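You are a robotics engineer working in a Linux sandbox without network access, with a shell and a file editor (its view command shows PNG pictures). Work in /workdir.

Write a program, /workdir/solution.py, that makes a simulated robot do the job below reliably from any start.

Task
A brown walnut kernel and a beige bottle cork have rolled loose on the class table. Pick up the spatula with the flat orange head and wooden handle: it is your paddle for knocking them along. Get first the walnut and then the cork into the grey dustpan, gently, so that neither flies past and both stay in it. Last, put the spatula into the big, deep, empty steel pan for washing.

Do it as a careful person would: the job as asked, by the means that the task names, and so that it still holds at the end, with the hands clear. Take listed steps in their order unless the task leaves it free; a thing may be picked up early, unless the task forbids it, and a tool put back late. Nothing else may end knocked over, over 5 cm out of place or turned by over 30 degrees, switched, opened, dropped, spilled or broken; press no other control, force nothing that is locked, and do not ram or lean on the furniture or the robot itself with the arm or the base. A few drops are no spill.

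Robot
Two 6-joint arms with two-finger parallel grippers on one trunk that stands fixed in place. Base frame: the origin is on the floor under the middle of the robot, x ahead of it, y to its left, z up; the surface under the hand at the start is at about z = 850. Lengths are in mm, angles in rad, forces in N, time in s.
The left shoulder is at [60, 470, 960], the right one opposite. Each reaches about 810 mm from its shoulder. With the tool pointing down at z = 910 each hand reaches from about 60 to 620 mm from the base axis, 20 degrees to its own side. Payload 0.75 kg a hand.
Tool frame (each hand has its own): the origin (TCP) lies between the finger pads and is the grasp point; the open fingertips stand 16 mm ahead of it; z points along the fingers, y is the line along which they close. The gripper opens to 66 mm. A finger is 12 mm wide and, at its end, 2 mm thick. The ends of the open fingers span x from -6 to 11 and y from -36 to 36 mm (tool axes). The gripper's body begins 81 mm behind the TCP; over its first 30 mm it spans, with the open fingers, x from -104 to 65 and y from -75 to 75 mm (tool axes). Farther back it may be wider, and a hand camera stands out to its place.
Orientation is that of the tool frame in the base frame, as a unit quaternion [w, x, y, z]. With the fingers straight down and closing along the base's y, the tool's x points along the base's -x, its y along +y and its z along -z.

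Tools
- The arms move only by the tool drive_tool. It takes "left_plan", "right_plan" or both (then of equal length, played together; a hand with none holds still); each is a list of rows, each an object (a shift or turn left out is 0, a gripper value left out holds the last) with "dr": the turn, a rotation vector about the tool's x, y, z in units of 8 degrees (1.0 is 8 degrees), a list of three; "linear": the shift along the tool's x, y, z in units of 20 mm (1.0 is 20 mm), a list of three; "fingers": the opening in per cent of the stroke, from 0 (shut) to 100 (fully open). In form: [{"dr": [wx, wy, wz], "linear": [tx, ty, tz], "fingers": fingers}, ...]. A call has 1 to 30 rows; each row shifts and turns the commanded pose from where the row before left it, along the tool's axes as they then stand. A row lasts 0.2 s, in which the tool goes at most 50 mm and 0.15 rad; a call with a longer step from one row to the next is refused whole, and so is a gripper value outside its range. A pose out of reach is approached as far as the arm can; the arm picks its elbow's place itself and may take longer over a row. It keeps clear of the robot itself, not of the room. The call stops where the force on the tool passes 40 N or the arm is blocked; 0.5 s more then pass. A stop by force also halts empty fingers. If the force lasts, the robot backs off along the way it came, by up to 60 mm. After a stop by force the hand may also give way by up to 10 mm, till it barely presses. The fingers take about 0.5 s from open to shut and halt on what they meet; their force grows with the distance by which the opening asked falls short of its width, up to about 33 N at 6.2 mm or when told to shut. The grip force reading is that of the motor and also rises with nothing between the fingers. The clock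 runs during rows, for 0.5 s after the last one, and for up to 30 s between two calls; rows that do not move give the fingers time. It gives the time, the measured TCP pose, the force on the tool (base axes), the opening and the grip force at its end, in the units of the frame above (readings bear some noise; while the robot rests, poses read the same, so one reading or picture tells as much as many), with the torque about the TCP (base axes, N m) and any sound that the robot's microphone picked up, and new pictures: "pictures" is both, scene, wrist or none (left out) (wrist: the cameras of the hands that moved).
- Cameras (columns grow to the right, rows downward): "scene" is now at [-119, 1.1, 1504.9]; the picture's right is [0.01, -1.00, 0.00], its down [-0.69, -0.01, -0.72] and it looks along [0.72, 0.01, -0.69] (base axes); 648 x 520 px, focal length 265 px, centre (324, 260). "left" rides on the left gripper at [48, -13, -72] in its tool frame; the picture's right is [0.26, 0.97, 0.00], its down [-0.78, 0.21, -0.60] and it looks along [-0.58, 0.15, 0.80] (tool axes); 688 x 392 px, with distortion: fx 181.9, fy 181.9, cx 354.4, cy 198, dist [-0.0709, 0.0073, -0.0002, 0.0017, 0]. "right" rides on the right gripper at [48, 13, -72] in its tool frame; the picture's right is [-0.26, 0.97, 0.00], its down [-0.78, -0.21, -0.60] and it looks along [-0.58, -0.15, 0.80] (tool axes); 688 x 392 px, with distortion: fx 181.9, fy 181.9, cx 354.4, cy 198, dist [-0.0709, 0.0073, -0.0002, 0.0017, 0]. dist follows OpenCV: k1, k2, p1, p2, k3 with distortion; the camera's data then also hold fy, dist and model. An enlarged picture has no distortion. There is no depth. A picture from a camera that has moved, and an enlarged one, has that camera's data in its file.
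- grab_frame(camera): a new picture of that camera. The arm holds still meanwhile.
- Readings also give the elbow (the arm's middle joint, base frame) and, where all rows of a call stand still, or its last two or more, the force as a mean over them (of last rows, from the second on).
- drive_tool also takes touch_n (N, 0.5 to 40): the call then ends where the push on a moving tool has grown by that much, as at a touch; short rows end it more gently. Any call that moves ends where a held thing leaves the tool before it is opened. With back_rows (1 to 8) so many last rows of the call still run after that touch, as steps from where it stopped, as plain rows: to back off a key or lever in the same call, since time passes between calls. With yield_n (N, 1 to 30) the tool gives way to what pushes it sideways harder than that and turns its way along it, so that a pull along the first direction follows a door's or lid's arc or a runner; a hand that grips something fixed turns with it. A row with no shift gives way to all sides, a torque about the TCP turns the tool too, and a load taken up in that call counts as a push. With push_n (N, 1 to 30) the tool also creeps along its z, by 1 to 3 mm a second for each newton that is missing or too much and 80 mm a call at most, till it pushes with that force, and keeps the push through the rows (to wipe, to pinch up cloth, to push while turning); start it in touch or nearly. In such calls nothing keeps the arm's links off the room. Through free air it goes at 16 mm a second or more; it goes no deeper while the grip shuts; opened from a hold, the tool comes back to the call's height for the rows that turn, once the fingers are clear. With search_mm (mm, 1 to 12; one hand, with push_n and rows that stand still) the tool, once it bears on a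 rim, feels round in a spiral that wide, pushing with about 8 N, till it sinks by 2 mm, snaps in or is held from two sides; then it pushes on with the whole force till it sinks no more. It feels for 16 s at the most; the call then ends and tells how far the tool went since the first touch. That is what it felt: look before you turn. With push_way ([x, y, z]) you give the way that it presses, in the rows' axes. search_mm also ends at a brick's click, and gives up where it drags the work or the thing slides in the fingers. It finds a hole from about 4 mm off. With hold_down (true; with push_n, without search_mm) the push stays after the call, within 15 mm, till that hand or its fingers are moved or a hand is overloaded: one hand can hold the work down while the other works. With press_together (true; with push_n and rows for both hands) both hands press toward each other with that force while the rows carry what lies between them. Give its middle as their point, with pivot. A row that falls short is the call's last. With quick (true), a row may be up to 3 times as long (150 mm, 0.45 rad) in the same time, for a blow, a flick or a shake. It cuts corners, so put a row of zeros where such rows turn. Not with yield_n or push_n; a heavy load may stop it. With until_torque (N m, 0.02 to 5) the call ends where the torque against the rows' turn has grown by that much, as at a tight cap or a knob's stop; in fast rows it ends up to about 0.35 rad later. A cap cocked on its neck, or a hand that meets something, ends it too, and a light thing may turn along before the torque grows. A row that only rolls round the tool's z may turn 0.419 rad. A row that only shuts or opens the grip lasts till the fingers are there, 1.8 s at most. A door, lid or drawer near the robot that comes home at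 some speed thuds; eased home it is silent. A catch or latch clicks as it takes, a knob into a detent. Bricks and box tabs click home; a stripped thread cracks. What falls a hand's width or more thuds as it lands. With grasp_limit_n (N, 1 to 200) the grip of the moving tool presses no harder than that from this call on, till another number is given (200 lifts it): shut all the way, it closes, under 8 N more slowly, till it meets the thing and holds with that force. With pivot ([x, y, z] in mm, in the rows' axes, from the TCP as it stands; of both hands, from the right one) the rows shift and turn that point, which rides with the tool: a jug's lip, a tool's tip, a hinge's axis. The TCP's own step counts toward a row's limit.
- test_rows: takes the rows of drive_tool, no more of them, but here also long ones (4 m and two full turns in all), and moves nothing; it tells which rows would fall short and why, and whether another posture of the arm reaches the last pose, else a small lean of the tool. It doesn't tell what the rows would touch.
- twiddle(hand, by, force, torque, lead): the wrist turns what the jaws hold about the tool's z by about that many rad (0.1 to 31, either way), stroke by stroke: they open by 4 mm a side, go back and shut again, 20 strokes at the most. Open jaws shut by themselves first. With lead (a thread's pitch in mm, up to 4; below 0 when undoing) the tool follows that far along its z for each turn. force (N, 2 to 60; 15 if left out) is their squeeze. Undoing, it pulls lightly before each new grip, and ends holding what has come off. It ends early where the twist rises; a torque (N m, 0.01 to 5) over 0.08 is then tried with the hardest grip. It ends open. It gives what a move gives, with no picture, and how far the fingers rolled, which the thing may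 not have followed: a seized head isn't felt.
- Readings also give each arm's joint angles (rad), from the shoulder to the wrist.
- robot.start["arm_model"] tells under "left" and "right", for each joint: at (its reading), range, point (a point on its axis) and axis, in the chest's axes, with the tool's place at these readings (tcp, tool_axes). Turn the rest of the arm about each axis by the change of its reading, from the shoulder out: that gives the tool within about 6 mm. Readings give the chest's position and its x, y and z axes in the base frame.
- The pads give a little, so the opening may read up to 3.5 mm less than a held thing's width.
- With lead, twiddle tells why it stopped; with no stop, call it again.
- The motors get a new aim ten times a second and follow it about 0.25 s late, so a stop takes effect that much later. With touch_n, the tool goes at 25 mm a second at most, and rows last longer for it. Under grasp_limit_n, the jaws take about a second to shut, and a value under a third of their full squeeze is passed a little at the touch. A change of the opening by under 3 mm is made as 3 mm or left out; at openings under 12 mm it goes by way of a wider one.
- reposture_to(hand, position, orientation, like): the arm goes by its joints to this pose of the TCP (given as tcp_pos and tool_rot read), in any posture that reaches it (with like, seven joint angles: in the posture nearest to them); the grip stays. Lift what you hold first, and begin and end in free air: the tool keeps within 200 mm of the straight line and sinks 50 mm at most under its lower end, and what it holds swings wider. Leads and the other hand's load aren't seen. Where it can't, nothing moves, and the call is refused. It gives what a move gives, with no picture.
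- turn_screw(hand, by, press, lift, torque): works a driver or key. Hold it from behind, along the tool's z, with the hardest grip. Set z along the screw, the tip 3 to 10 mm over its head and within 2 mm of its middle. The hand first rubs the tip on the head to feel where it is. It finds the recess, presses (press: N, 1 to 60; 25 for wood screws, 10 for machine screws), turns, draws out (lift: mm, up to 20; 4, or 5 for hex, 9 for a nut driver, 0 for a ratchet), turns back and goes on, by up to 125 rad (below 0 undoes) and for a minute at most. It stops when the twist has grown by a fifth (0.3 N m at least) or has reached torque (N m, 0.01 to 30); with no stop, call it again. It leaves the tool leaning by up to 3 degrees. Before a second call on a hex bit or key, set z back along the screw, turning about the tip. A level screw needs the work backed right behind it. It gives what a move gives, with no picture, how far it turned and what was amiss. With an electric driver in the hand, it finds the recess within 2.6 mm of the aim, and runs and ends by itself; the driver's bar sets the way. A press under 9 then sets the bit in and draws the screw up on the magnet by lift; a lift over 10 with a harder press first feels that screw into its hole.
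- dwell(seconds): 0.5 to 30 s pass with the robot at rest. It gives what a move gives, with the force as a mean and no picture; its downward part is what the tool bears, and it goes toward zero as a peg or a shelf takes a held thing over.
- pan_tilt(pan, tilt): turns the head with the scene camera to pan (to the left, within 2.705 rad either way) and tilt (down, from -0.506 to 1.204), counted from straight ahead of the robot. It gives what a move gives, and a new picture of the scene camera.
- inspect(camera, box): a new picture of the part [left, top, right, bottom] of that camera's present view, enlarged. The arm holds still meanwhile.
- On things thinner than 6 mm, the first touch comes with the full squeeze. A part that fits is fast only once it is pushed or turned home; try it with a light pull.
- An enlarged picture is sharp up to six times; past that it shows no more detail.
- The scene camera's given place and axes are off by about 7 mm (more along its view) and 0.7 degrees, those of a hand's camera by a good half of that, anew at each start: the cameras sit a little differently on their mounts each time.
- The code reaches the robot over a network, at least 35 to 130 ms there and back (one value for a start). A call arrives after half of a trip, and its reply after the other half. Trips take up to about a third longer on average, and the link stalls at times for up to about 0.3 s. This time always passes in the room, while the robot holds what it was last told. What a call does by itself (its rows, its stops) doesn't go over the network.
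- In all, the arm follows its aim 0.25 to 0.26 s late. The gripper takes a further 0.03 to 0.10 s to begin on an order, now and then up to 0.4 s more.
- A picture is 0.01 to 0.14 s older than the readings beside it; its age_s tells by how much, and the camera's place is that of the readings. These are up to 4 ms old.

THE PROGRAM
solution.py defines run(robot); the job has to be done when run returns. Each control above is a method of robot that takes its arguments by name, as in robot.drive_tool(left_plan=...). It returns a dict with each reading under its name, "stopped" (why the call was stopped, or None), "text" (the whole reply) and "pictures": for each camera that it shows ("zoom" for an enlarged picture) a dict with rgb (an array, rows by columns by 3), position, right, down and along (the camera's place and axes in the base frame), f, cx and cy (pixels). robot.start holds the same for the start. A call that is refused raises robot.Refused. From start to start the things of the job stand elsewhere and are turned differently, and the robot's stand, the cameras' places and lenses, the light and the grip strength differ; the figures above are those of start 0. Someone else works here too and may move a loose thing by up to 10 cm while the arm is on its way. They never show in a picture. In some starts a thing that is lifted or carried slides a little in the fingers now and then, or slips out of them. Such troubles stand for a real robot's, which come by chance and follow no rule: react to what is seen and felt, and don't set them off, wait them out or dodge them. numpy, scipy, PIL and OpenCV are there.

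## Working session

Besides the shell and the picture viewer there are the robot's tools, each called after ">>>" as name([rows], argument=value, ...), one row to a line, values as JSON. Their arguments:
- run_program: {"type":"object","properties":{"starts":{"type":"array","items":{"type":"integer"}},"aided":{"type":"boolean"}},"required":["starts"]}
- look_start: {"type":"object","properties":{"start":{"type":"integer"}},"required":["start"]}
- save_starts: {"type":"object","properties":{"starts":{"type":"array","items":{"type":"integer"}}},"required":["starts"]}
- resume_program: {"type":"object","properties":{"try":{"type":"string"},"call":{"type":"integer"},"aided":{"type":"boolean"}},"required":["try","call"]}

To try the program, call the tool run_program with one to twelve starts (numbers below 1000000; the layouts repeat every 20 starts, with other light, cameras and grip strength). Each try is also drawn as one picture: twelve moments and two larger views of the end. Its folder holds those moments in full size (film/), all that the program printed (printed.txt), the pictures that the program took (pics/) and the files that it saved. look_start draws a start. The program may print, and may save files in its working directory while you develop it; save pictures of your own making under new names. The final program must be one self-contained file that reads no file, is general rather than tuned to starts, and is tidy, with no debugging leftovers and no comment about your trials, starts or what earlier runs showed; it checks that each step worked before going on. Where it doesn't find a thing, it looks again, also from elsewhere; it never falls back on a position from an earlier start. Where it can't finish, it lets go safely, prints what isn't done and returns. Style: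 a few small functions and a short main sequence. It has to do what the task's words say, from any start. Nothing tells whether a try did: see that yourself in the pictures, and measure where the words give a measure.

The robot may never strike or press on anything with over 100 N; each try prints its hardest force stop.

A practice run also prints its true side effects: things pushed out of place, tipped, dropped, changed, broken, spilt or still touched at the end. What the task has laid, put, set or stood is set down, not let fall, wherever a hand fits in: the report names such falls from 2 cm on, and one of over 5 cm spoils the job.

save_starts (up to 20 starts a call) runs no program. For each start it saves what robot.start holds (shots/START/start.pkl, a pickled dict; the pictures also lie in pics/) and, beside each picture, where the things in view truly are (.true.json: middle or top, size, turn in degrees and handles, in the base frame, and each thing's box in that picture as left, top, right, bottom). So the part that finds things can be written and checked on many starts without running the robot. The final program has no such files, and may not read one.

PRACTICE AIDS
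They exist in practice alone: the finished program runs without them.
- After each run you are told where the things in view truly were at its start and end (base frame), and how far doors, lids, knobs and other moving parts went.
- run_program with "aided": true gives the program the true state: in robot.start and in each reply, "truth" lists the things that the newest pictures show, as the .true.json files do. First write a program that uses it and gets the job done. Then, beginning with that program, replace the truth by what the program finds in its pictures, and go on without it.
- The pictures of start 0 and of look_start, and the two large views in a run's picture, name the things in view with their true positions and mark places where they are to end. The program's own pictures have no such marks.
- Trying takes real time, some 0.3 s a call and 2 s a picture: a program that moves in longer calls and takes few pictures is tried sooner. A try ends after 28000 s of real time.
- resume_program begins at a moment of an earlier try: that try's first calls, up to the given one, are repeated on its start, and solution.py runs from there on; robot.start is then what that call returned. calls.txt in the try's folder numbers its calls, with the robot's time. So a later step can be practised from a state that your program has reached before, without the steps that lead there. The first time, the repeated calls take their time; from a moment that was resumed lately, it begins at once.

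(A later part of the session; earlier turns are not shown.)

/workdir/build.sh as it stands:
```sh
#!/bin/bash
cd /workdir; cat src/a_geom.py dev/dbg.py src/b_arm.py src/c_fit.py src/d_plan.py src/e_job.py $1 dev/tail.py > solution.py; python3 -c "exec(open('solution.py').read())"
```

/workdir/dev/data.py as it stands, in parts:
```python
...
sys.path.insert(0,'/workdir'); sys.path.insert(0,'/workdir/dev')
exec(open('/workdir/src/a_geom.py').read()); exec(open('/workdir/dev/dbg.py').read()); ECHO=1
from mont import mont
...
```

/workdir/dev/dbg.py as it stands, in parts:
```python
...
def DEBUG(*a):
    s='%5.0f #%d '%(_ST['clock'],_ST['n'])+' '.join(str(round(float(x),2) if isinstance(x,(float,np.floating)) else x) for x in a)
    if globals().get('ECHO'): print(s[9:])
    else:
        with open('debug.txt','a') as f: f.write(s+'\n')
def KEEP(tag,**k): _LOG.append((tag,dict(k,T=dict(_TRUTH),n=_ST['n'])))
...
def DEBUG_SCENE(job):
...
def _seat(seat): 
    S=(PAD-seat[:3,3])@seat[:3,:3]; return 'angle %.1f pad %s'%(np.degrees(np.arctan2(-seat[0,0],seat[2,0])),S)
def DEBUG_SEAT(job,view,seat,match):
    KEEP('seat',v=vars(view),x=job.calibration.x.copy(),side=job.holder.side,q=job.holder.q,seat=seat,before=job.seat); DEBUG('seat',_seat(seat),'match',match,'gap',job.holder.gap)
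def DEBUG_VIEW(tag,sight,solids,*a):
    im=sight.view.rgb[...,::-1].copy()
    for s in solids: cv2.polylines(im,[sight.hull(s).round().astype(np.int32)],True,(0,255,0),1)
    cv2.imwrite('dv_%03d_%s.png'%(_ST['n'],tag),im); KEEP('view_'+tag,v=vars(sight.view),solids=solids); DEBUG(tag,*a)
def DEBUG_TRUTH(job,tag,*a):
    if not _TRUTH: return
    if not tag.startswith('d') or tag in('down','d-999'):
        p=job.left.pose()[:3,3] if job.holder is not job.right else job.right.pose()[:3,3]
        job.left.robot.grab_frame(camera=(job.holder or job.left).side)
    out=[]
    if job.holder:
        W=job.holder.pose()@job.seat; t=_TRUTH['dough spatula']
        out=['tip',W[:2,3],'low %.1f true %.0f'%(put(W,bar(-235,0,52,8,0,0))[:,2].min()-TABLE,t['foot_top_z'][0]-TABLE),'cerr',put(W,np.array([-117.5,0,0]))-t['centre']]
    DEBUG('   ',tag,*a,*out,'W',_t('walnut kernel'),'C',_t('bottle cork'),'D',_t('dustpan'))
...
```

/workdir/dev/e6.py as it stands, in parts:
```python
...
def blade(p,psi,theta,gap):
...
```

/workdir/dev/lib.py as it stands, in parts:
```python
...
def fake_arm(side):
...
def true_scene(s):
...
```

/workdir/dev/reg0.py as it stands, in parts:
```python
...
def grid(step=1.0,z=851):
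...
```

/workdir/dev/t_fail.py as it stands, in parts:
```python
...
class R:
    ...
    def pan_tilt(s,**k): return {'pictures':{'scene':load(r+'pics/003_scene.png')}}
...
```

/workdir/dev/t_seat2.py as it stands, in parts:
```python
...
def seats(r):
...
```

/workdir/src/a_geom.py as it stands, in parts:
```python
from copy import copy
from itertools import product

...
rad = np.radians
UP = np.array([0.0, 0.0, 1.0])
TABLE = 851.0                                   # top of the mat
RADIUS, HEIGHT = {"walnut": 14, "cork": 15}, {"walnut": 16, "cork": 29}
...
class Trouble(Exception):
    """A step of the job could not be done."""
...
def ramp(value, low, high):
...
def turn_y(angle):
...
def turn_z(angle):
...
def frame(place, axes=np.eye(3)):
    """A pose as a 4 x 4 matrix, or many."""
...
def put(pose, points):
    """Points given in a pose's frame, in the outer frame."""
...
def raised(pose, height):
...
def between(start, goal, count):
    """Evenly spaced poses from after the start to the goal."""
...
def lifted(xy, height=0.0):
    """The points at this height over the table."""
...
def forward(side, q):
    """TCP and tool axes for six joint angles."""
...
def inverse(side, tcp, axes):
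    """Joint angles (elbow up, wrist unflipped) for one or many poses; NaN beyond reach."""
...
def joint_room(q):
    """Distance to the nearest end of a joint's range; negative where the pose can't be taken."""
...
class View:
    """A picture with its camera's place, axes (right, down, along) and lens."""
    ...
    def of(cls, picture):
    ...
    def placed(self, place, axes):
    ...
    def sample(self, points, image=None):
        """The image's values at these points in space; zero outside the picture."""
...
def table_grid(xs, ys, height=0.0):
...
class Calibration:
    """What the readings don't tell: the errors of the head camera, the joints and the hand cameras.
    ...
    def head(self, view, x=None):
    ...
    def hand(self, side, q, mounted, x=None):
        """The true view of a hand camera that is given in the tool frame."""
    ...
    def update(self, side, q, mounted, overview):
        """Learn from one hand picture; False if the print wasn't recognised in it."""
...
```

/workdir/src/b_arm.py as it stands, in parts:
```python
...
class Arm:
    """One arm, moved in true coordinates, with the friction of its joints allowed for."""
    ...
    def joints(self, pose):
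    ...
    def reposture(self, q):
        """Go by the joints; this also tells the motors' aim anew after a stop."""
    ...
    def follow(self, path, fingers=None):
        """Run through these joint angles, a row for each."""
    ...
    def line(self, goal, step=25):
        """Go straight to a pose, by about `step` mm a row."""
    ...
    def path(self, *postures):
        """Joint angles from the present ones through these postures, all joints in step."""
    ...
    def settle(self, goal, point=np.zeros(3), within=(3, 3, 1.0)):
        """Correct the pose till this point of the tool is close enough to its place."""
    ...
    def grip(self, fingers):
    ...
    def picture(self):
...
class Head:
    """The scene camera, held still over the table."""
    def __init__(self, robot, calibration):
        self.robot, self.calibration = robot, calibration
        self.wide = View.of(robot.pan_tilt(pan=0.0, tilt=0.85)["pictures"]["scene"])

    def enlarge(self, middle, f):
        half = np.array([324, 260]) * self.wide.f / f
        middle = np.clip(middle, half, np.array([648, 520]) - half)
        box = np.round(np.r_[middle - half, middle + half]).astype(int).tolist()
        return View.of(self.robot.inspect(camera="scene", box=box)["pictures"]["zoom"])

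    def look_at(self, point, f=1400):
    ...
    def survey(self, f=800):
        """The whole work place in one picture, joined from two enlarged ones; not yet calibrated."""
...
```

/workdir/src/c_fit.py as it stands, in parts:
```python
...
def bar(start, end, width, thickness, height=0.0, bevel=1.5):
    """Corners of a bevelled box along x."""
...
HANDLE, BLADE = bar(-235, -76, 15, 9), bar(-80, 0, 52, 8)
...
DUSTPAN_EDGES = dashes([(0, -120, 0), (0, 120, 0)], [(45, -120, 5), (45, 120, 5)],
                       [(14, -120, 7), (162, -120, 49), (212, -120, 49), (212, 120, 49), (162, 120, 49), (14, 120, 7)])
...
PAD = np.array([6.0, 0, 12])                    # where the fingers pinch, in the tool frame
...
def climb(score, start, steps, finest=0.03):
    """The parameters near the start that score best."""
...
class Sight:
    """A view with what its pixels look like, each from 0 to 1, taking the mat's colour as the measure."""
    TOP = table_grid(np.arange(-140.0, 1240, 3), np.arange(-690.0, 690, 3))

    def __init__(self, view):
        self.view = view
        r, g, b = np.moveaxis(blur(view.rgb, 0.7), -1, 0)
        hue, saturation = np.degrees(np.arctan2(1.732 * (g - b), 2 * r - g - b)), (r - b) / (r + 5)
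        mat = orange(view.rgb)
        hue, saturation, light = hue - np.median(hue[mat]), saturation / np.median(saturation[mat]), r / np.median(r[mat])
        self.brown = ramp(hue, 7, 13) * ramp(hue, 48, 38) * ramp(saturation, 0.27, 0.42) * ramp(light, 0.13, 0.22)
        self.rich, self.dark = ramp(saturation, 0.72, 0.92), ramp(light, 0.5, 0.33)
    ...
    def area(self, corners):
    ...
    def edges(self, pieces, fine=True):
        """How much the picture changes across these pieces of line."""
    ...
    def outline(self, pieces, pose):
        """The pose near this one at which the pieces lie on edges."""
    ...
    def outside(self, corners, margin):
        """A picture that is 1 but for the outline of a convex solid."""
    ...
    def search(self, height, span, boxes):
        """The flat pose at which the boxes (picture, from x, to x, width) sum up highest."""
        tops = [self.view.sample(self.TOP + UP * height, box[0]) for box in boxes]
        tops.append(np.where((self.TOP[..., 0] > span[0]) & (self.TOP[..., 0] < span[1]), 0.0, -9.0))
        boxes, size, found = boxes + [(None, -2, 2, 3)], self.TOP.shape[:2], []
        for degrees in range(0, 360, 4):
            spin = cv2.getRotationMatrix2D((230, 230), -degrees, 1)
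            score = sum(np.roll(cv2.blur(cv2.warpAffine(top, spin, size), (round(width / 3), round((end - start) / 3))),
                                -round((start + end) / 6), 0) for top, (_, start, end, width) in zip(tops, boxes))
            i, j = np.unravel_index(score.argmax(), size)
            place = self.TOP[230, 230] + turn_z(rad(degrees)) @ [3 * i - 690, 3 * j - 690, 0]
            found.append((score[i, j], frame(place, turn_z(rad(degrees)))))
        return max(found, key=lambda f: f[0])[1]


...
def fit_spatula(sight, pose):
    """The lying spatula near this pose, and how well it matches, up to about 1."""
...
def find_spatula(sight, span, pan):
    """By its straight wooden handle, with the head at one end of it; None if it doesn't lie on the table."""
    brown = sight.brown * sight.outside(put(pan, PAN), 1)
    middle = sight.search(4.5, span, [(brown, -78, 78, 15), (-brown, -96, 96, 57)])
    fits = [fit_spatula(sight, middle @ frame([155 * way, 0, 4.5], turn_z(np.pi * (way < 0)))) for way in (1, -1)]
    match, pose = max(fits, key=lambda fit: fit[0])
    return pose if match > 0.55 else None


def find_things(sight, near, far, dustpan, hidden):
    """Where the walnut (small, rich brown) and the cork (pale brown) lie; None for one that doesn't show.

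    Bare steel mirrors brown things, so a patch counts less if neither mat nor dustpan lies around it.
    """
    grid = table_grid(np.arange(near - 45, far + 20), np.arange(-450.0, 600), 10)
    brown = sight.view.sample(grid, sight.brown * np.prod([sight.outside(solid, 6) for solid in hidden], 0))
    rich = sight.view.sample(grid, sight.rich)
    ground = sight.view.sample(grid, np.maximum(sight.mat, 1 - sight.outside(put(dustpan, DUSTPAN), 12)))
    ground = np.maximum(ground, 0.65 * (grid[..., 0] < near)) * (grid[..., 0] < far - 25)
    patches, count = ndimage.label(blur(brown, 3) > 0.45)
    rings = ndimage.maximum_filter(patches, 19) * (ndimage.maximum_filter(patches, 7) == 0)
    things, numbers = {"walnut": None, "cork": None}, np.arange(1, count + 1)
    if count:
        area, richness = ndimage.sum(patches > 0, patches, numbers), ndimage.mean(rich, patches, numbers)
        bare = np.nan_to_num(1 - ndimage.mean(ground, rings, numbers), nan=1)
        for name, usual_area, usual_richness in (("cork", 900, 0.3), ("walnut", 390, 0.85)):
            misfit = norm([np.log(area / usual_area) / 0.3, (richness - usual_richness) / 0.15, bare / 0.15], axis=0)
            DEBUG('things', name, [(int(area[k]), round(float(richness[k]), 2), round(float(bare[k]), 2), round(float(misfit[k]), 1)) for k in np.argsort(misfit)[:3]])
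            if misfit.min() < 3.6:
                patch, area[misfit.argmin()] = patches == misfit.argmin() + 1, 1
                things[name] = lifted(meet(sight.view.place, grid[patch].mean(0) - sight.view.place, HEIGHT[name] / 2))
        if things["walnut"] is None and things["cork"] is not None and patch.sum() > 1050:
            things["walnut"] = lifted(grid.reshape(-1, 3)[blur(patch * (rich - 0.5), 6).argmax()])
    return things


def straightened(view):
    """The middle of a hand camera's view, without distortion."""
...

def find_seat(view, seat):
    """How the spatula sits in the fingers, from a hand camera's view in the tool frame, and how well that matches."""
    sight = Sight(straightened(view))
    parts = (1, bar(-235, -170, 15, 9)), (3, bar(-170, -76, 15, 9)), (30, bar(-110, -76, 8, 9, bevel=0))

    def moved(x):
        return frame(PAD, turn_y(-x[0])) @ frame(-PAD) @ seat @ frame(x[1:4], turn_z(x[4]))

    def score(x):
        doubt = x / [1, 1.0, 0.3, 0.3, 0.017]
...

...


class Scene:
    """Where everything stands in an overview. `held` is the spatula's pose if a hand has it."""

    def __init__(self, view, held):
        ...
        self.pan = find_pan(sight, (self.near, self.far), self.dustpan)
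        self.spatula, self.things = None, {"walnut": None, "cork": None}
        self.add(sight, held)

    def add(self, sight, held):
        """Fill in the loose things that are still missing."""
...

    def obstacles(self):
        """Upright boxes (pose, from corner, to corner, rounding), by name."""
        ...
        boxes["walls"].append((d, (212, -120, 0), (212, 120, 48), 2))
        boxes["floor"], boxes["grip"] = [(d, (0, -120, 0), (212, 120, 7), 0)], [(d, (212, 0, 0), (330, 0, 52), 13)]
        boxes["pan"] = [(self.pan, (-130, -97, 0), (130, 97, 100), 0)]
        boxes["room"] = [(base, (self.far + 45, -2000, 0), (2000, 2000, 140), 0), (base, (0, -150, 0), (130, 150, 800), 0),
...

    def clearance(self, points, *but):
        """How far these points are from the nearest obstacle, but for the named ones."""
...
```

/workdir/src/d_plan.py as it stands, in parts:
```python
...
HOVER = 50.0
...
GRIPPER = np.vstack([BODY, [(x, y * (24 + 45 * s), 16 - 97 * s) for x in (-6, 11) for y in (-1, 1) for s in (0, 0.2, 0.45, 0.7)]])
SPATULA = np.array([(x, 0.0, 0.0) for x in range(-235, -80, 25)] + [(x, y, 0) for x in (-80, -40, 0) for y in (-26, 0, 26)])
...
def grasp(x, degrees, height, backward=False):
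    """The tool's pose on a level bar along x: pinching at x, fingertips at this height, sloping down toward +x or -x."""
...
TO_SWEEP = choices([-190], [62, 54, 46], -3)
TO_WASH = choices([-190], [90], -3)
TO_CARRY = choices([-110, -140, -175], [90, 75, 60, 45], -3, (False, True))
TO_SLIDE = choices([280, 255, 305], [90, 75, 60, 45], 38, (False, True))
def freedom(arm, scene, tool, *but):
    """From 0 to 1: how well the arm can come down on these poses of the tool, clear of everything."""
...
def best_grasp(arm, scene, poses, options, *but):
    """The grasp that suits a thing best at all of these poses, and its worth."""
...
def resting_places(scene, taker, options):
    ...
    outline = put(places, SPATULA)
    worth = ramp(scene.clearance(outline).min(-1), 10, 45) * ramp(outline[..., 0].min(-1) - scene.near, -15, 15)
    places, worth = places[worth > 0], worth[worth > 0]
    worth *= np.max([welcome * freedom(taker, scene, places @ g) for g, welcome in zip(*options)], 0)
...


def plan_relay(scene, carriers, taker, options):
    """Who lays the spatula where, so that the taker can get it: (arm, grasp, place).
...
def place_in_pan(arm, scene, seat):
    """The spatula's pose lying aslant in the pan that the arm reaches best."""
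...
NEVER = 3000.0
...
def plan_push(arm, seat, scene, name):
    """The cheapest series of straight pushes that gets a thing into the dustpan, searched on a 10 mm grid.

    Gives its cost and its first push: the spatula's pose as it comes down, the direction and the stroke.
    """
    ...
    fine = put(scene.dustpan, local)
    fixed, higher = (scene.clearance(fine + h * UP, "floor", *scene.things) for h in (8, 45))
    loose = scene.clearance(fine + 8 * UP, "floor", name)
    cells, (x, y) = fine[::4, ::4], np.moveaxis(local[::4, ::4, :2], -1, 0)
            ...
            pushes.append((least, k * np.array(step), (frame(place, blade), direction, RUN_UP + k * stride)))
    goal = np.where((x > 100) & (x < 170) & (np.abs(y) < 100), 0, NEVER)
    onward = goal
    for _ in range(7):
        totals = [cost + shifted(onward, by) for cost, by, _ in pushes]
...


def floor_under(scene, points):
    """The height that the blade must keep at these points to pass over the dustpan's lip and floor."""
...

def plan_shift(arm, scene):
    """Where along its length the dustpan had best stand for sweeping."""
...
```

View /workdir/v/a.png

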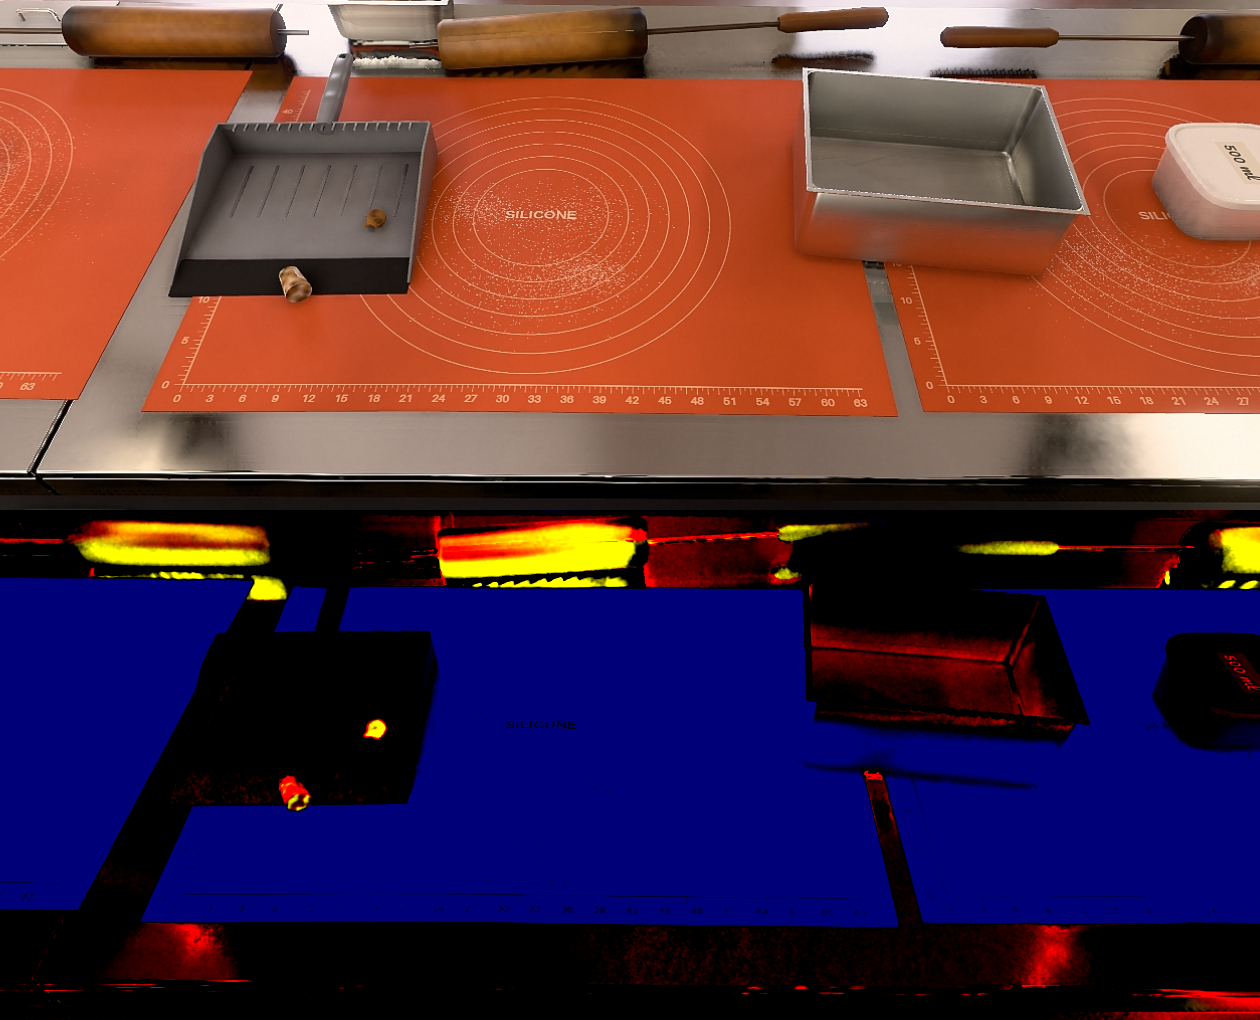

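```bash
cd /workdir && cp -r src /tmp/src_v1 && python3 - <<'E'
def sub(path,pairs):
    s=open(path).read()
    for a,b in pairs:
        assert s.count(a)==1,(path,a,s.count(a))
        s=s.replace(a,b)
    open(path,'w').write(s)
sub('src/a_geom.py',[("from itertools import product","from itertools import cycle, product")])
sub('src/b_arm.py',[('''        self.robot, self.calibration = robot, calibration
        self.wide = View.of(robot.pan_tilt(pan=0.0, tilt=0.85)["pictures"]["scene"])
''','''        self.robot, self.calibration = robot, calibration
        self.aims = cycle([(0.0, 0.85), (0.12, 0.78), (-0.12, 0.92)])
        self.turn()

    def turn(self):
        pan, tilt = next(self.aims)
        self.wide = View.of(self.robot.pan_tilt(pan=pan, tilt=tilt)["pictures"]["scene"])
''')])
sub('src/c_fit.py',[
('''        tops = [self.view.sample(self.TOP + UP * height, box[0]) for box in boxes]
        tops.append(np.where((self.TOP[..., 0] > span[0]) & (self.TOP[..., 0] < span[1]), 0.0, -9.0))
        boxes, size, found = boxes + [(None, -2, 2, 3)], self.TOP.shape[:2], []
''','''        grid = table_grid(np.arange(-140.0, 1240, 3), self.view.place[1] + np.arange(-690.0, 690, 3))
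        tops = [self.view.sample(grid + UP * height, box[0]) for box in boxes]
        tops.append(np.where((grid[..., 0] > span[0]) & (grid[..., 0] < span[1]), 0.0, -9.0))
        boxes, size, found = boxes + [(None, -2, 2, 3)], grid.shape[:2], []
'''),
("place = self.TOP[230, 230] +","place = grid[230, 230] +"),
('''    TOP = table_grid(np.arange(-140.0, 1240, 3), np.arange(-690.0, 690, 3))
''',''),
('''    return pose if match > 0.55 else None
''','''    return pose if match > 0.55 and span[0] < put(pose, HANDLE)[:, 0].mean() < span[1] else None
'''),
('''        area, richness = ndimage.sum(patches > 0, patches, numbers), ndimage.mean(rich, patches, numbers)
        bare = np.nan_to_num(1 - ndimage.mean(ground, rings, numbers), nan=1)
''','''        area, richness = ndimage.sum(patches > 0, patches, numbers), ndimage.mean(rich, patches, numbers)
        bare = np.nan_to_num(1 - ndimage.mean(ground, rings, numbers), nan=1)
        faint = ramp(ndimage.mean(brown, patches, numbers), 0.85, 0)
'''),
("(richness - usual_richness) / 0.15, bare / 0.15], axis=0)","(richness - usual_richness) / 0.15, bare / 0.15, faint / 0.1], axis=0)"),
("round(float(bare[k]), 2), round","round(float(bare[k]), 2), round(float(faint[k]), 2), round"),
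('''        boxes["floor"], boxes["grip"] = [(d, (0, -120, 0), (212, 120, 7), 0)], [(d, (212, 0, 0), (330, 0, 52), 13)]
''','''        boxes["grip"] = [(d, (212, 0, 0), (330, 0, 52), 13)]
'''),
('''        self.spatula, self.things = None, {"walnut": None, "cork": None}
''','''        self.home, self.spatula, self.things = self.dustpan, None, {"walnut": None, "cork": None}
'''),
('''    def obstacles(self):''','''    def changed(self, sight, held):
        """Whether a later picture shows the mat where something stood."""
        mat = sight.mat * (1 if held is None else sight.outside(put(held, BLADE), 8))
        square = np.array(list(product(np.linspace(-1, 1, 15), np.linspace(-1, 1, 15), [0])))
        tops = [(put(self.dustpan, square * [95, 108, 0] + [106, 0, 5]), 0.06), (put(self.pan, square * [120, 86, 0] + 100 * UP), 0.06)]
        tops += [(place + 4 * square + HEIGHT[name] / 2 * UP, 0.7) for name, place in self.things.items() if place is not None]
        DEBUG('bared', [round(float(sight.view.sample(points, mat).mean()), 2) for points, limit in tops])
        return any(sight.view.sample(points, mat).mean() > limit for points, limit in tops)

    def obstacles(self):'''),
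])
s=open('src/c_fit.py').read()
a=s.index('def find_seat'); b=s.index('class Scene')
s=s[:a]+'''def drooped(seat, angle):
    """The spatula's pose in the tool frame once its head has sunk by this angle about the finger pads."""
    pad = put(inv(seat), PAD)
    return seat @ frame(pad, turn_y(angle)) @ frame(-pad)


def find_seat(view, seat):
    """How the spatula has slid from this seat in the fingers and how far it droops, from a view in the tool frame.

    A spatula that doesn't show hangs down behind the fingers.
    """
    sight = Sight(straightened(view))
    parts = (1, bar(-235, -170, 15, 9)), (3, bar(-170, -76, 15, 9)), (30, bar(-110, -76, 8, 9, bevel=0))

    def slid(x):
        return seat @ frame(x[1:4], turn_z(x[4]))

    def score(x):
        doubt, pose = x / [1, 1.0, 0.3, 0.3, 0.017], drooped(slid(x), x[0])
        return sum(weight * sight.wood(put(pose, part)) for weight, part in parts) - doubt @ doubt - 1e6 * (norm(doubt) > 50)

    starts = sorted(np.outer(rad(np.arange(-16, 45, 2)), [1, 0, 0, 0, 0]), key=score)[-2:]
    x = max((climb(score, x, [0.04, 3, 1, 1, 0.02]) for x in starts), key=score)
    handle = put(drooped(slid(x), x[0]), parts[1][1])
    DEBUG('seat fit', np.degrees(x[0]), x[1:4], np.degrees(x[4]), 'match', sight.wood(handle) / sight.area(handle))
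    return (slid(x), x[0]) if sight.wood(handle) > 0.6 * sight.area(handle) and norm(x[2:4]) < 7 else (seat, rad(40))


'''+s[b:]
open('src/c_fit.py','w').write(s)

sub('src/d_plan.py',[
('''    worth = ramp(scene.clearance(outline).min(-1), 10, 45) * ramp(outline[..., 0].min(-1) - scene.near, -15, 15)
''','''    room = [scene.clearance(outline)] + [(np.abs(put(inv(d), outline) - [106, 0, 0]) - [106, 120, 99]).max(-1) for d in (scene.dustpan, scene.home)]
    worth = ramp(np.min(room, (0, 2)), 10, 45) * ramp(outline[..., 0].min(-1) - scene.near, -15, 15)
'''),
('scene.clearance(fine + h * UP, "floor", *scene.things)','scene.clearance(fine + h * UP, *scene.things)'),
('scene.clearance(fine + 8 * UP, "floor", name)','scene.clearance(fine + 8 * UP, name)'),
('''    Gives its cost and its first push:''','''    The right arm only brings it to where the left one works well.
    Gives its cost and its first push:'''),
('''    goal = np.where((x > 100) & (x < 170) & (np.abs(y) < 100), 0, NEVER)
    onward = goal
''','''    inside, handy = (x > 100) & (x < 170) & (np.abs(y) < 100), norm(cells - lifted([scene.near + 90, 10]), axis=-1) < 60
    onward = goal = np.where(inside if arm.side == "left" else handy, 0, NEVER)
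'''),
])
s=open('src/d_plan.py').read()
a=s.index('def plan_shift')
s=s[:a]+'''def plan_shift(arm, scene, name):
    """Where along its length the dustpan had best stand for sweeping; None if this thing is out of reach anyhow."""
    trial, plans = copy(scene), []
    for shift in range(0, 280, 40):
        trial.dustpan = scene.dustpan @ frame([shift, 0, 0])
        on_mat = put(trial.dustpan, np.array([212, 0, 0]))[0] > scene.near
        if shift == 0 or on_mat and best_grasp(arm, scene, [scene.dustpan, trial.dustpan], TO_SLIDE, "grip", "walls")[1] > 0.1:
            costs = {other: plan_push(arm, inv(TO_SWEEP[0][1]), trial, other)[0] for other, place in scene.things.items()
                     if place is not None and not scene.swept(other)}
            DEBUG('shift', shift, np.round(list(costs.values())))
            if costs[name] < NEVER:
                plans.append((sum(costs.values()) + 400 * (shift > 0) + 2 * shift, trial.dustpan))
            if plans and plans[-1][0] < 800 * len(costs):
                break
    return min(plans, key=lambda plan: plan[0])[1] if plans else None
'''
open('src/d_plan.py','w').write(s)
E
cat > src/e_job.py <<'E'


# ---------------------------------------------------------------- the job

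REST = rad([-15, 6, 72, 0, 102, 75])            # hand out of the head's view, over the neighbouring mat
TOUR = rad([[48, 10, 70, 0, 100, 48], [45, 5, 92, 30, 32, 140], [48, 15, 72, -20, 65, -60]])
LOOKOUTS = np.vstack([rad([[20, 15, 65, 0, 100, 20], [45, 15, 65, 0, 100, 45], [15, 10, 70, 0, 100, 105]]), REST])
FINGERTIP = np.array([5.0, 0, 16])
GAPS = (4.0, 4.0, 1.0, 6.5, -1.0)               # under the blade's edge; the next is taken when a push achieves nothing
FLICK = ((3, 8), (9, 16), (20, 22))             # forward and up, to roll a thing over the lip's edge


def apart(a, b, middle):
    """How far two poses of a thing differ, a degree counting as 2 mm."""
    return max(norm(put(a, middle) - put(b, middle)), 2 * np.degrees(np.arccos(np.clip(a[:3, 0] @ b[:3, 0], -1, 1))))


class Job:
    """The robot with what it knows. A step gives True if its goal is seen to be reached; else it does one thing toward it."""

    def __init__(self, robot):
        self.calibration = Calibration()
        self.arms = self.left, self.right = [Arm(robot, side, self.calibration) for side in ("left", "right")]
        self.head = Head(robot, self.calibration)
        self.scene = self.overview = self.pushed = None
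        self.holder = self.first_seat = self.level = self.seat = self.droop = None
        self.inside, self.misses = {"walnut": False, "cork": False}, 0
        self.meddled = self.startled = self.washed = False

    # Looking and moving about

    def held(self):
        return self.holder.pose() @ self.seat if self.holder else None

    def park(self):
        for arm in self.arms:
            if self.scene is None:
                arm.reposture(REST)
            elif np.abs(arm.q - REST).max() > 0.1:
                self.travel(arm, REST)

    def look(self):
        """Take the hands out of the way and see how everything stands."""
        self.park()
        self.measure_seat()
        self.overview = self.head.survey()
        try:
            scene = Scene(self.calibration.head(self.overview), self.held())
        except Trouble:
            self.head.turn()
            raise
        if self.scene:                          # the dustpan's proper place moves with it unless the robot moved it
            scene.home = self.scene.home if self.meddled else scene.dustpan @ inv(self.scene.dustpan) @ self.scene.home
        if self.pushed and scene.things[self.pushed] is not None:
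            self.misses += norm(scene.things[self.pushed] - self.scene.things[self.pushed]) < 15
        self.scene, self.meddled, self.pushed = scene, False, None
        DEBUG_SCENE(self)

    def measure_seat(self):
        if self.holder and self.holder.gap < 7:
            self.holder = None
        if self.holder:
            _, tilt, shift, _ = self.calibration.arm(self.holder.side)
            view = self.holder.picture()
            self.level, self.droop = find_seat(view.placed(view.place + shift, turn(tilt) @ view.axes), self.first_seat)
            self.seat = drooped(self.level, self.droop)
            DEBUG_SEAT(self, view)

    def sight(self, arm):
        """Take a hand picture and learn the arm's errors from it."""
        view = arm.picture()
        self.calibration.update(arm.side, arm.q, view, self.overview)
        KEEP('sight', v=vars(view), q=arm.q, side=arm.side, x=self.calibration.x.copy(), s=dict(vars(self.scene)), held=self.held())
        return Sight(straightened(self.calibration.hand(arm.side, arm.q, view)))

    def search(self, found):
        """Look down with the hands' cameras for what the head doesn't see."""
        for arm in self.arms:
            for q in LOOKOUTS:
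                if not found():
                    self.travel(arm, q)
                    self.scene.add(self.sight(arm), self.held())
            self.park()
        return found()

    def travel(self, arm, q, fingers=None):
        """Swing to a posture, raising the arm on the way as far as needed."""
        if not np.isfinite(q).all():
            raise Trouble(f"the {arm.side} arm can't reach that far")
        points = np.vstack([GRIPPER, put(self.seat, SPATULA)]) if arm is self.holder else GRIPPER

        def risk(path):
            swept = put(np.array([arm.pose(step) for step in path]), points)
            room = np.minimum(self.scene.clearance(swept), swept[..., 2] - TABLE - 20).min(1)
            return np.sum(ramp(room, 35, -5) ** 3) + len(path) / 100

        starts = [arm.q] + [start for start in arm.joints(np.array([raised(arm.pose(), h) for h in (60, 130)])) if joint_room(start) > 0]
        lifts = np.outer(rad([0, 8, 16, 24, 32]), [0, -1, 0, 0, 0, 0])
        paths = [arm.path(start, start + lift, q + lift, q) for start, lift in product(starts, lifts)]
        DEBUG('travel', arm.side, np.degrees(q).round(), round(float(min(map(risk, paths))), 2))
        arm.follow(min(paths, key=risk), fingers)

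    def approach(self, arm, pose, fingers=None):
        """Go to a pose over the work and make sure that nothing was moved meanwhile. Gives the hand's sight."""
        self.travel(arm, arm.joints(pose), fingers)
        sight, glance = self.sight(arm), Sight(self.head.look_at(lifted([self.scene.near + 200, 0]), 480))
        self.startled = self.scene.changed(glance, self.held()) and not self.startled
        if self.startled:
            DEBUG_VIEW('startled', glance, [])
            raise Trouble("something was moved")
        return sight

    def calibrate(self):
        """Show each hand's camera the mat from different postures."""
        unsure = [arm for arm in self.arms if self.calibration.pictures[arm.side] < 3]
        for arm in unsure:
            for q in TOUR:
                self.travel(arm, q)
                self.sight(arm)
            self.park()
        return not unsure

    # Taking and laying down

    def come_down(self, arm, tool, point):
        for height, step in ((25, 12), (8, 6), (0, 4)):
            arm.line(raised(tool, height), step)
        arm.settle(tool, point)

    def take_spatula(self, arm, tool):
        spatula = self.scene.spatula
        sight = self.approach(arm, raised(spatula @ tool, HOVER), fingers=65)
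        _, seen = fit_spatula(sight, spatula)
        middle = put(seen, np.outer(np.arange(-225, -85, 5), [1, 0, 0]))
        wood, mat = (sight.view.sample(middle, looks).mean() for looks in (sight.brown, sight.mat))
        DEBUG_VIEW('take', sight, [put(seen, HANDLE), put(seen, BLADE)], wood, mat, (inv(spatula) @ seen)[:3, 3], apart(seen, spatula, HANDLE.mean(0)))
        if wood < 0.3 + 2 * mat or apart(seen, spatula, HANDLE.mean(0)) > 14:
            raise Trouble("the spatula isn't where it was")
        self.come_down(arm, seen @ tool, FINGERTIP)
        arm.grip(0)
        DEBUG('gripped', arm.gap, arm.reply[arm.side + '_grip_force'], (inv(seen @ tool) @ arm.pose())[:3, 3])
        if 11 < arm.gap < 19:
            self.holder, self.droop = arm, 0.0
            self.first_seat = self.level = self.seat = inv(tool)
        else:
            arm.grip(65)
        arm.line(raised(seen @ tool, HOVER), 10)

    def lay_spatula(self, place, rise=HOVER):
        """Set the spatula down, its head first where that droops, let go and rise."""
        arm, tool, droop = self.holder, place @ inv(self.level), max(self.droop, 0)
        arc = np.array([frame(place[:3, 3] - (tool @ drooped(self.level, angle))[:3, 3]) @ tool
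                        for angle in np.linspace(droop, 0, int(droop / 0.04) + 1)])
        self.approach(arm, raised(arc[0], rise))
        arm.settle(raised(arc[0], rise), FINGERTIP, (3, 3, 6))
        self.come_down(arm, arc[0], FINGERTIP)
        if len(arc) > 1:
            arm.follow(arm.joints(arc[1:]))
            arm.settle(tool, FINGERTIP)
        DEBUG_TRUTH(self, 'release')
        arm.grip(50)
        self.holder = None
        arm.line(raised(tool, rise), 12)

    def fetch(self, taker, options):
        """One step toward this arm holding the spatula with one of these grasps."""
        if self.holder:
            return self.lay_spatula(plan_relay(self.scene, [(self.holder, inv(self.level), 1)], taker, options)[2])
        if not self.search(lambda: self.scene.spatula is not None):
            raise Trouble("the spatula wasn't found")
        tool, worth = best_grasp(taker, self.scene, [self.scene.spatula], options)
        if worth > 0.3:
            return self.take_spatula(taker, tool)
        grasps, welcome = TO_CARRY
        carriers = [(arm, tool, worth) for arm in self.arms
                    for tool, worth in zip(grasps, welcome * freedom(arm, self.scene, self.scene.spatula @ grasps)) if worth]
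        arm, tool, place = plan_relay(self.scene, carriers, taker, options)
        self.take_spatula(arm, tool)
        if self.holder:
            self.lay_spatula(place)

    # The dustpan

    def slide_dustpan(self, goal):
        """Move the dustpan by its handle, unless it stands there already."""
        arm, dustpan = self.left, self.scene.dustpan
        if apart(dustpan, goal, np.array([170, 0, 0])) < 25:
            return True
        if arm is self.holder:
            return self.fetch(self.right, TO_WASH)
        tool, worth = best_grasp(arm, self.scene, [dustpan, goal], TO_SLIDE, "grip", "walls")
        if worth == 0:
            raise Trouble("the dustpan's handle is out of reach")
        self.approach(arm, raised(dustpan @ tool, HOVER), fingers=80)
        self.meddled = True
        self.come_down(arm, dustpan @ tool, FINGERTIP)
        try:
            arm.grip(0)
            DEBUG_TRUTH(self, 'handle', arm.gap)
            count = int(norm((goal - dustpan)[:3, 3]) / 30) + 1
            for pose in between(dustpan, goal, count) if arm.gap > 12 else []:
                arm.line(pose @ tool, 6)
            DEBUG_TRUTH(self, 'slid', arm.gap)
        finally:
            arm.grip(80)
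            arm.line(raised(arm.pose(), HOVER), 12)

    def restore(self):
        return self.slide_dustpan(self.scene.home)

    def dustpan_creep(self):
        """Where along its length the dustpan stands now, counted from where it stood in the overview."""
        dustpan = self.scene.dustpan
        sight, shifts = Sight(self.head.look_at(put(dustpan, np.array([100, 0, 20])))), np.arange(-6, 30, 0.25)
        return shifts[np.argmax([sight.edges(put(dustpan, DUSTPAN_EDGES + [x, 0, 0])) for x in shifts])]

    # Sweeping

    def sweep(self, name):
        scene = self.scene
        if not self.search(lambda: scene.things[name] is not None or self.inside[name]):
            raise Trouble(f"the {name} wasn't found")
        self.inside[name] = scene.things[name] is None or scene.swept(name)
        if self.inside[name] or self.push(self.left, name):
            return self.inside[name]
        stand = plan_shift(self.left, scene, name)
        if stand is None:
            self.push(self.right, name) or self.fetch(self.right, TO_SWEEP)
        elif self.holder is self.right or self.slide_dustpan(stand):
            self.fetch(self.left, TO_SWEEP)

    def push(self, arm, name):
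        """Make the next push, if this arm holds the spatula fit for it."""
        if arm is not self.holder:
            return False
        angle, lever = np.degrees(np.arccos(self.seat[2, 0])), -put(inv(self.seat), PAD)[0]
        if not (38 < angle < 85 and 165 < lever < 212):
            return False
        cost, push = plan_push(arm, self.seat, self.scene, name)
        if cost < NEVER:
            self.stroke(name, *push)
        return cost < NEVER

    def stroke(self, name, blade, way, length):
        """Bring the blade down behind a thing and push. Where it catches on the dustpan's lip, flick it over."""
        arm, scene, tip, gap = self.holder, self.scene, self.seat[:3, 3], GAPS[self.misses % len(GAPS)]

        def tool(ahead, rise=0.0):
            edge = put(frame(way * ahead) @ blade, BLADE[BLADE[:, 0] > -2])
            return frame(way * ahead + UP * (TABLE + floor_under(scene, edge) + gap + rise - edge[:, 2].min())) @ blade @ inv(self.seat)

        def depth(ahead):
            x, y, _ = put(inv(scene.dustpan), blade[:3, 3] + way * (ahead + 4))
            return x if abs(y) < 125 and way @ scene.dustpan[:3, 0] > 0.5 else -np.inf

        DEBUG('PUSH', name, blade[:2, 3], way[:2] * 10, length, 'depth', depth(0), depth(length), 'gap', gap)
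        self.approach(arm, tool(0, HOVER))
        self.meddled, self.pushed = True, name
        arm.settle(tool(0, HOVER), tip, (4, 4, 6))
        self.come_down(arm, tool(0), tip)
        DEBUG_TRUTH(self, 'down', name)
        done, creep = 0.0, self.dustpan_creep() if depth(length) > -36 else None
        while done < length:
            done = min(length, done + (6 if -42 < depth(done) < -8 else np.clip(-36 - depth(done), 6, 22) if depth(done) < -8 else 14))
            arm.line(tool(done), 6)
            caught = depth(done) > -36 and self.dustpan_creep() > creep + 1.9
            DEBUG_TRUTH(self, 'd%.0f' % max(depth(done), -999), name) if depth(done) > -36 or done == length else None
            if caught:
                DEBUG('FLICK')
                arm.follow(arm.joints(np.array([tool(done + ahead, rise) for ahead, rise in FLICK])))
                done += FLICK[-1][0]
                DEBUG_TRUTH(self, 'flicked', name)
                break
        else:
            arm.line(tool(done - 6, 8), 6)
        arm.line(tool(done - 6, HOVER), 15)

    # The end

    def wash(self):
        if self.washed:
            return True
        if self.holder is not self.right:
            return self.fetch(self.right, TO_WASH)
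        place = place_in_pan(self.right, self.scene, self.level)
        self.lay_spatula(raised(place, 6), 120)
        sight = self.sight(self.right)
        match, seen = fit_spatula(sight, place)
        DEBUG_VIEW('washed', sight, [put(seen, HANDLE), put(seen, BLADE)], match, (inv(place) @ seen)[:3, 3])
        self.washed = match > 0.5 and apart(seen, place, HANDLE.mean(0)) < 50

    def let_go(self):
        """Leave things safe: the spatula on the table, the dustpan in its place, the hands clear."""
        self.look()
        if self.holder:
            self.fetch(self.holder, TO_CARRY)
            self.look()
        self.restore()
        self.park()


def run(robot):
    job = Job(robot)
    steps = {"calibrating the arms": job.calibrate,
             "the walnut into the dustpan": lambda: job.sweep("walnut"),
             "the cork into the dustpan": lambda: job.sweep("cork"),
             "the dustpan back in its place": job.restore,
             "the spatula into the steel pan": job.wash}
    undone, troubles = list(steps), []
    for _ in range(60):
        try:
            job.look()
            undone = list(steps)
            while undone and steps[undone[0]]():
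                undone.pop(0)
            troubles = []
        except (Trouble, robot.Refused) as trouble:
            DEBUG('TROUBLE', trouble)
            troubles.append(trouble)
        if not undone or len(troubles) > 4:
            break
    if undone:
        try:
            job.let_go()
        except (Trouble, robot.Refused) as trouble:
            troubles.append(trouble)
        print("Not done:", "; ".join(undone), *(f"({trouble})" for trouble in troubles[-1:]))
E
python3 - <<'E'
s=open('/workdir/dev/dbg.py').read()
a=s.index('def DEBUG_SEAT'); b=s.index('def DEBUG_VIEW')
s=s[:a]+'''def DEBUG_SEAT(job,view):
    KEEP('seat',v=vars(view),x=job.calibration.x.copy(),side=job.holder.side,q=job.holder.q,seat=job.seat,before=job.first_seat); DEBUG('seat',_seat(job.seat),'gap',job.holder.gap)
'''+s[b:]
s=s.replace("s='%5.0f #%d '%(_ST['clock'],_ST['n'])","s='%4.0f %4.0f #%d '%(_time.time()-_T0,_ST['clock'],_ST['n'])").replace("print(s[9:])","print(s[13:])")
s=s.replace("if not tag.startswith('d') or tag in('down','d-999'):","if tag in('down','flicked','release'):")
open('/workdir/dev/dbg.py','w').write(s)
E
./build.sh; python3 - <<'E'
exec(open('/workdir/solution.py').read())
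for q in (rad([-20,10,67,0,103,70]),REST): print(forward('left',q))
E
```

```text
(array([ 439.1,  608. , 1112.7]), array([[-0., -1.,  0.],
       [-1.,  0.,  0.],
       [ 0.,  0., -1.]]))
(array([ 431.4,  569.5, 1114.6]), array([[ 0., -1.,  0.],
       [-1., -0.,  0.],
       [-0., -0., -1.]]))
```

```bash
cd /workdir && cat > dev/t_all.py <<'E'
import sys; sys.path.insert(0,'dev')
from lib import *
import pickle
print(np.degrees(inverse('left',np.array([397,572,1113.]),forward('left',rad([-20,10,67,0,103,70]))[1])))
from t_seat2 import seats
for r in ('121','129'):
    for k,v in seats('runs/010_start'+r):
        t=k['T']['dough spatula']; n=k['n']
        a0=90 if k['side']=='right' else (46 if r=='121' and 300<n<400 else 62)
        if r=='121' and n>470: continue
        lv,d=find_seat(v,inv(grasp(-190,a0,-3)))
        print('     ',r,n,_seat(drooped(lv,d)),'true tilt',t['tilt'],'| old',_seat(k['seat']))
E
python3 dev/t_all.py 2>&1 | paste - - | cut -c1-200
```

```text
[-16.8  -0.6  80.6  -0.  100.   73.2]	seat fit 6.05 [ 4.9 -0.4 -1.2] -0.22 match 0.97
Traceback (most recent call last):	  File "/workdir/dev/t_all.py", line 12, in <module>
NameError: name '_seat' is not defined. Did you mean: 'seats'?	
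```

```bash
cd /workdir && cat > dev/t_alpha.py <<'E'
import sys; sys.path.insert(0,'dev')
from lib import *
DEBUG=lambda *a:None
arm=fake_arm('left')
for s in range(20):
    sc=true_scene(s); sc.home=sc.dustpan
    t=time.time(); d=plan_shift(arm,sc,'walnut'); t=time.time()-t
    sh=(inv(sc.dustpan)@d)[0,3]
    w=[float(freedom(arm,sc,sc.spatula@grasp(-190,a,-3))) for a in (70,62,54,46)]
    sc.dustpan=d
    print(s,'shift',round(sh),'t%.0f'%t,[[int(plan_push(arm,inv(grasp(-190,a,-3)),sc,n)[0]) for a in (70,62,54,42)] for n in sc.things],np.array(w),flush=True)
E
python3 dev/t_alpha.py
```

```text
shift 0 [ 764. 1049.]
shift 40 [ 697. 1003.]
shift 80 [606. 973.]
0 shift 0 t7 [[763, 763, 763, 763], [1038, 1063, 1048, 2939]] [1.  1.  1.  0.4]
shift 0 [593. 915.]
1 shift 0 t2 [[620, 620, 593, 598], [918, 918, 915, 918]] [0. 0. 0. 0.]
shift 0 [696. 907.]
shift 40 [636. 861.]
shift 80 [480. 879.]
shift 120 [470. 641.]
2 shift 0 t9 [[697, 697, 696, 696], [909, 909, 906, 908]] [0. 0. 0. 0.]
shift 0 [414. 717.]
3 shift 0 t2 [[413, 413, 413, 413], [717, 717, 716, 716]] [0.6 1.  1.  1. ]
shift 0 [682. 740.]
4 shift 0 t2 [[682, 681, 681, 681], [763, 751, 739, 739]] [1.  1.  1.  0.6]
shift 0 [2519. 2035.]
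shift 40 [2500. 2083.]
shift 80 [2436. 2268.]
shift 120 [1614. 1703.]
shift 160 [1268. 1076.]
shift 200 [1085.  941.]
5 shift 200 t14 [[988, 1015, 1084, 1178], [864, 880, 940, 993]] [1. 1. 1. 1.]
shift 0 [ 715. 1115.]
shift 40 [ 668. 1009.]
shift 80 [599. 901.]
shift 120 [592. 821.]
6 shift 0 t9 [[715, 715, 715, 715], [1139, 1138, 1115, 1125]] [1. 1. 1. 1.]
shift 0 [2319. 2473.]
shift 40 [2072. 2453.]
shift 80 [1028. 1492.]
shift 120 [ 762. 1176.]
shift 160 [ 660. 1127.]
shift 200 [ 594. 1100.]
7 shift 200 t13 [[610, 610, 593, 610], [1075, 1075, 1100, 1129]] [1.  1.  0.8 0. ]
shift 0 [1575. 2071.]
shift 40 [ 978. 1317.]
shift 80 [ 804. 1113.]
8 shift 80 t7 [[760, 754, 804, 852], [1027, 1073, 1112, 1386]] [0. 0. 0. 0.]
shift 0 [544. 786.]
9 shift 0 t2 [[544, 544, 544, 544], [813, 838, 786, 808]] [1. 1. 1. 1.]
shift 0 [482. 872.]
10 shift 0 t2 [[491, 484, 481, 479], [842, 842, 872, 872]] [1.  1.  1.  0.7]
shift 0 [623. 693.]
11 shift 0 t2 [[623, 623, 623, 623], [695, 695, 692, 697]] [0. 0. 0. 0.]
shift 0 [ 413. 1069.]
12 shift 0 t2 [[427, 416, 412, 412], [1049, 1041, 1069, 1069]] [1.  1.  0.7 0.2]
shift 0 [2122. 2155.]
shift 40 [2132. 2164.]
shift 80 [1553. 1413.]
shift 120 [1339. 1131.]
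shift 160 [1144.  996.]
shift 200 [1040.  899.]
13 shift 200 t13 [[1039, 1040, 1040, 1045], [883, 883, 898, 964]] [0. 0. 0. 0.]
shift 0 [780. 947.]
shift 40 [710. 885.]
shift 80 [652. 833.]
14 shift 0 t7 [[780, 779, 779, 779], [985, 948, 947, 977]] [0. 0. 0. 0.]
shift 0 [1265. 1489.]
shift 40 [754. 980.]
shift 80 [686. 879.]
15 shift 80 t7 [[685, 685, 685, 685], [931, 935, 879, 887]] [0. 0. 0. 0.]
shift 0 [ 642. 1043.]
shift 40 [619. 972.]
shift 80 [633. 900.]
shift 120 [664. 843.]
16 shift 0 t8 [[671, 672, 641, 641], [1061, 1055, 1043, 1074]] [1.  1.  0.9 0.3]
shift 0 [1371. 1649.]
shift 40 [727. 965.]
shift 80 [641. 872.]
shift 120 [599. 808.]
17 shift 120 t9 [[598, 598, 598, 598], [836, 836, 808, 832]] [1. 1. 1. 1.]
shift 0 [1426. 1280.]
shift 40 [820. 642.]
shift 80 [670. 580.]
shift 120 [625. 565.]
shift 160 [579. 641.]
shift 200 [627. 682.]
18 shift 80 t14 [[700, 794, 670, 700], [580, 580, 580, 580]] [1. 0. 0. 0.]
shift 0 [ 618. 1129.]
19 shift 0 t2 [[648, 646, 618, 636], [1061, 1057, 1129, 1157]] [0. 0. 0. 0.]
```

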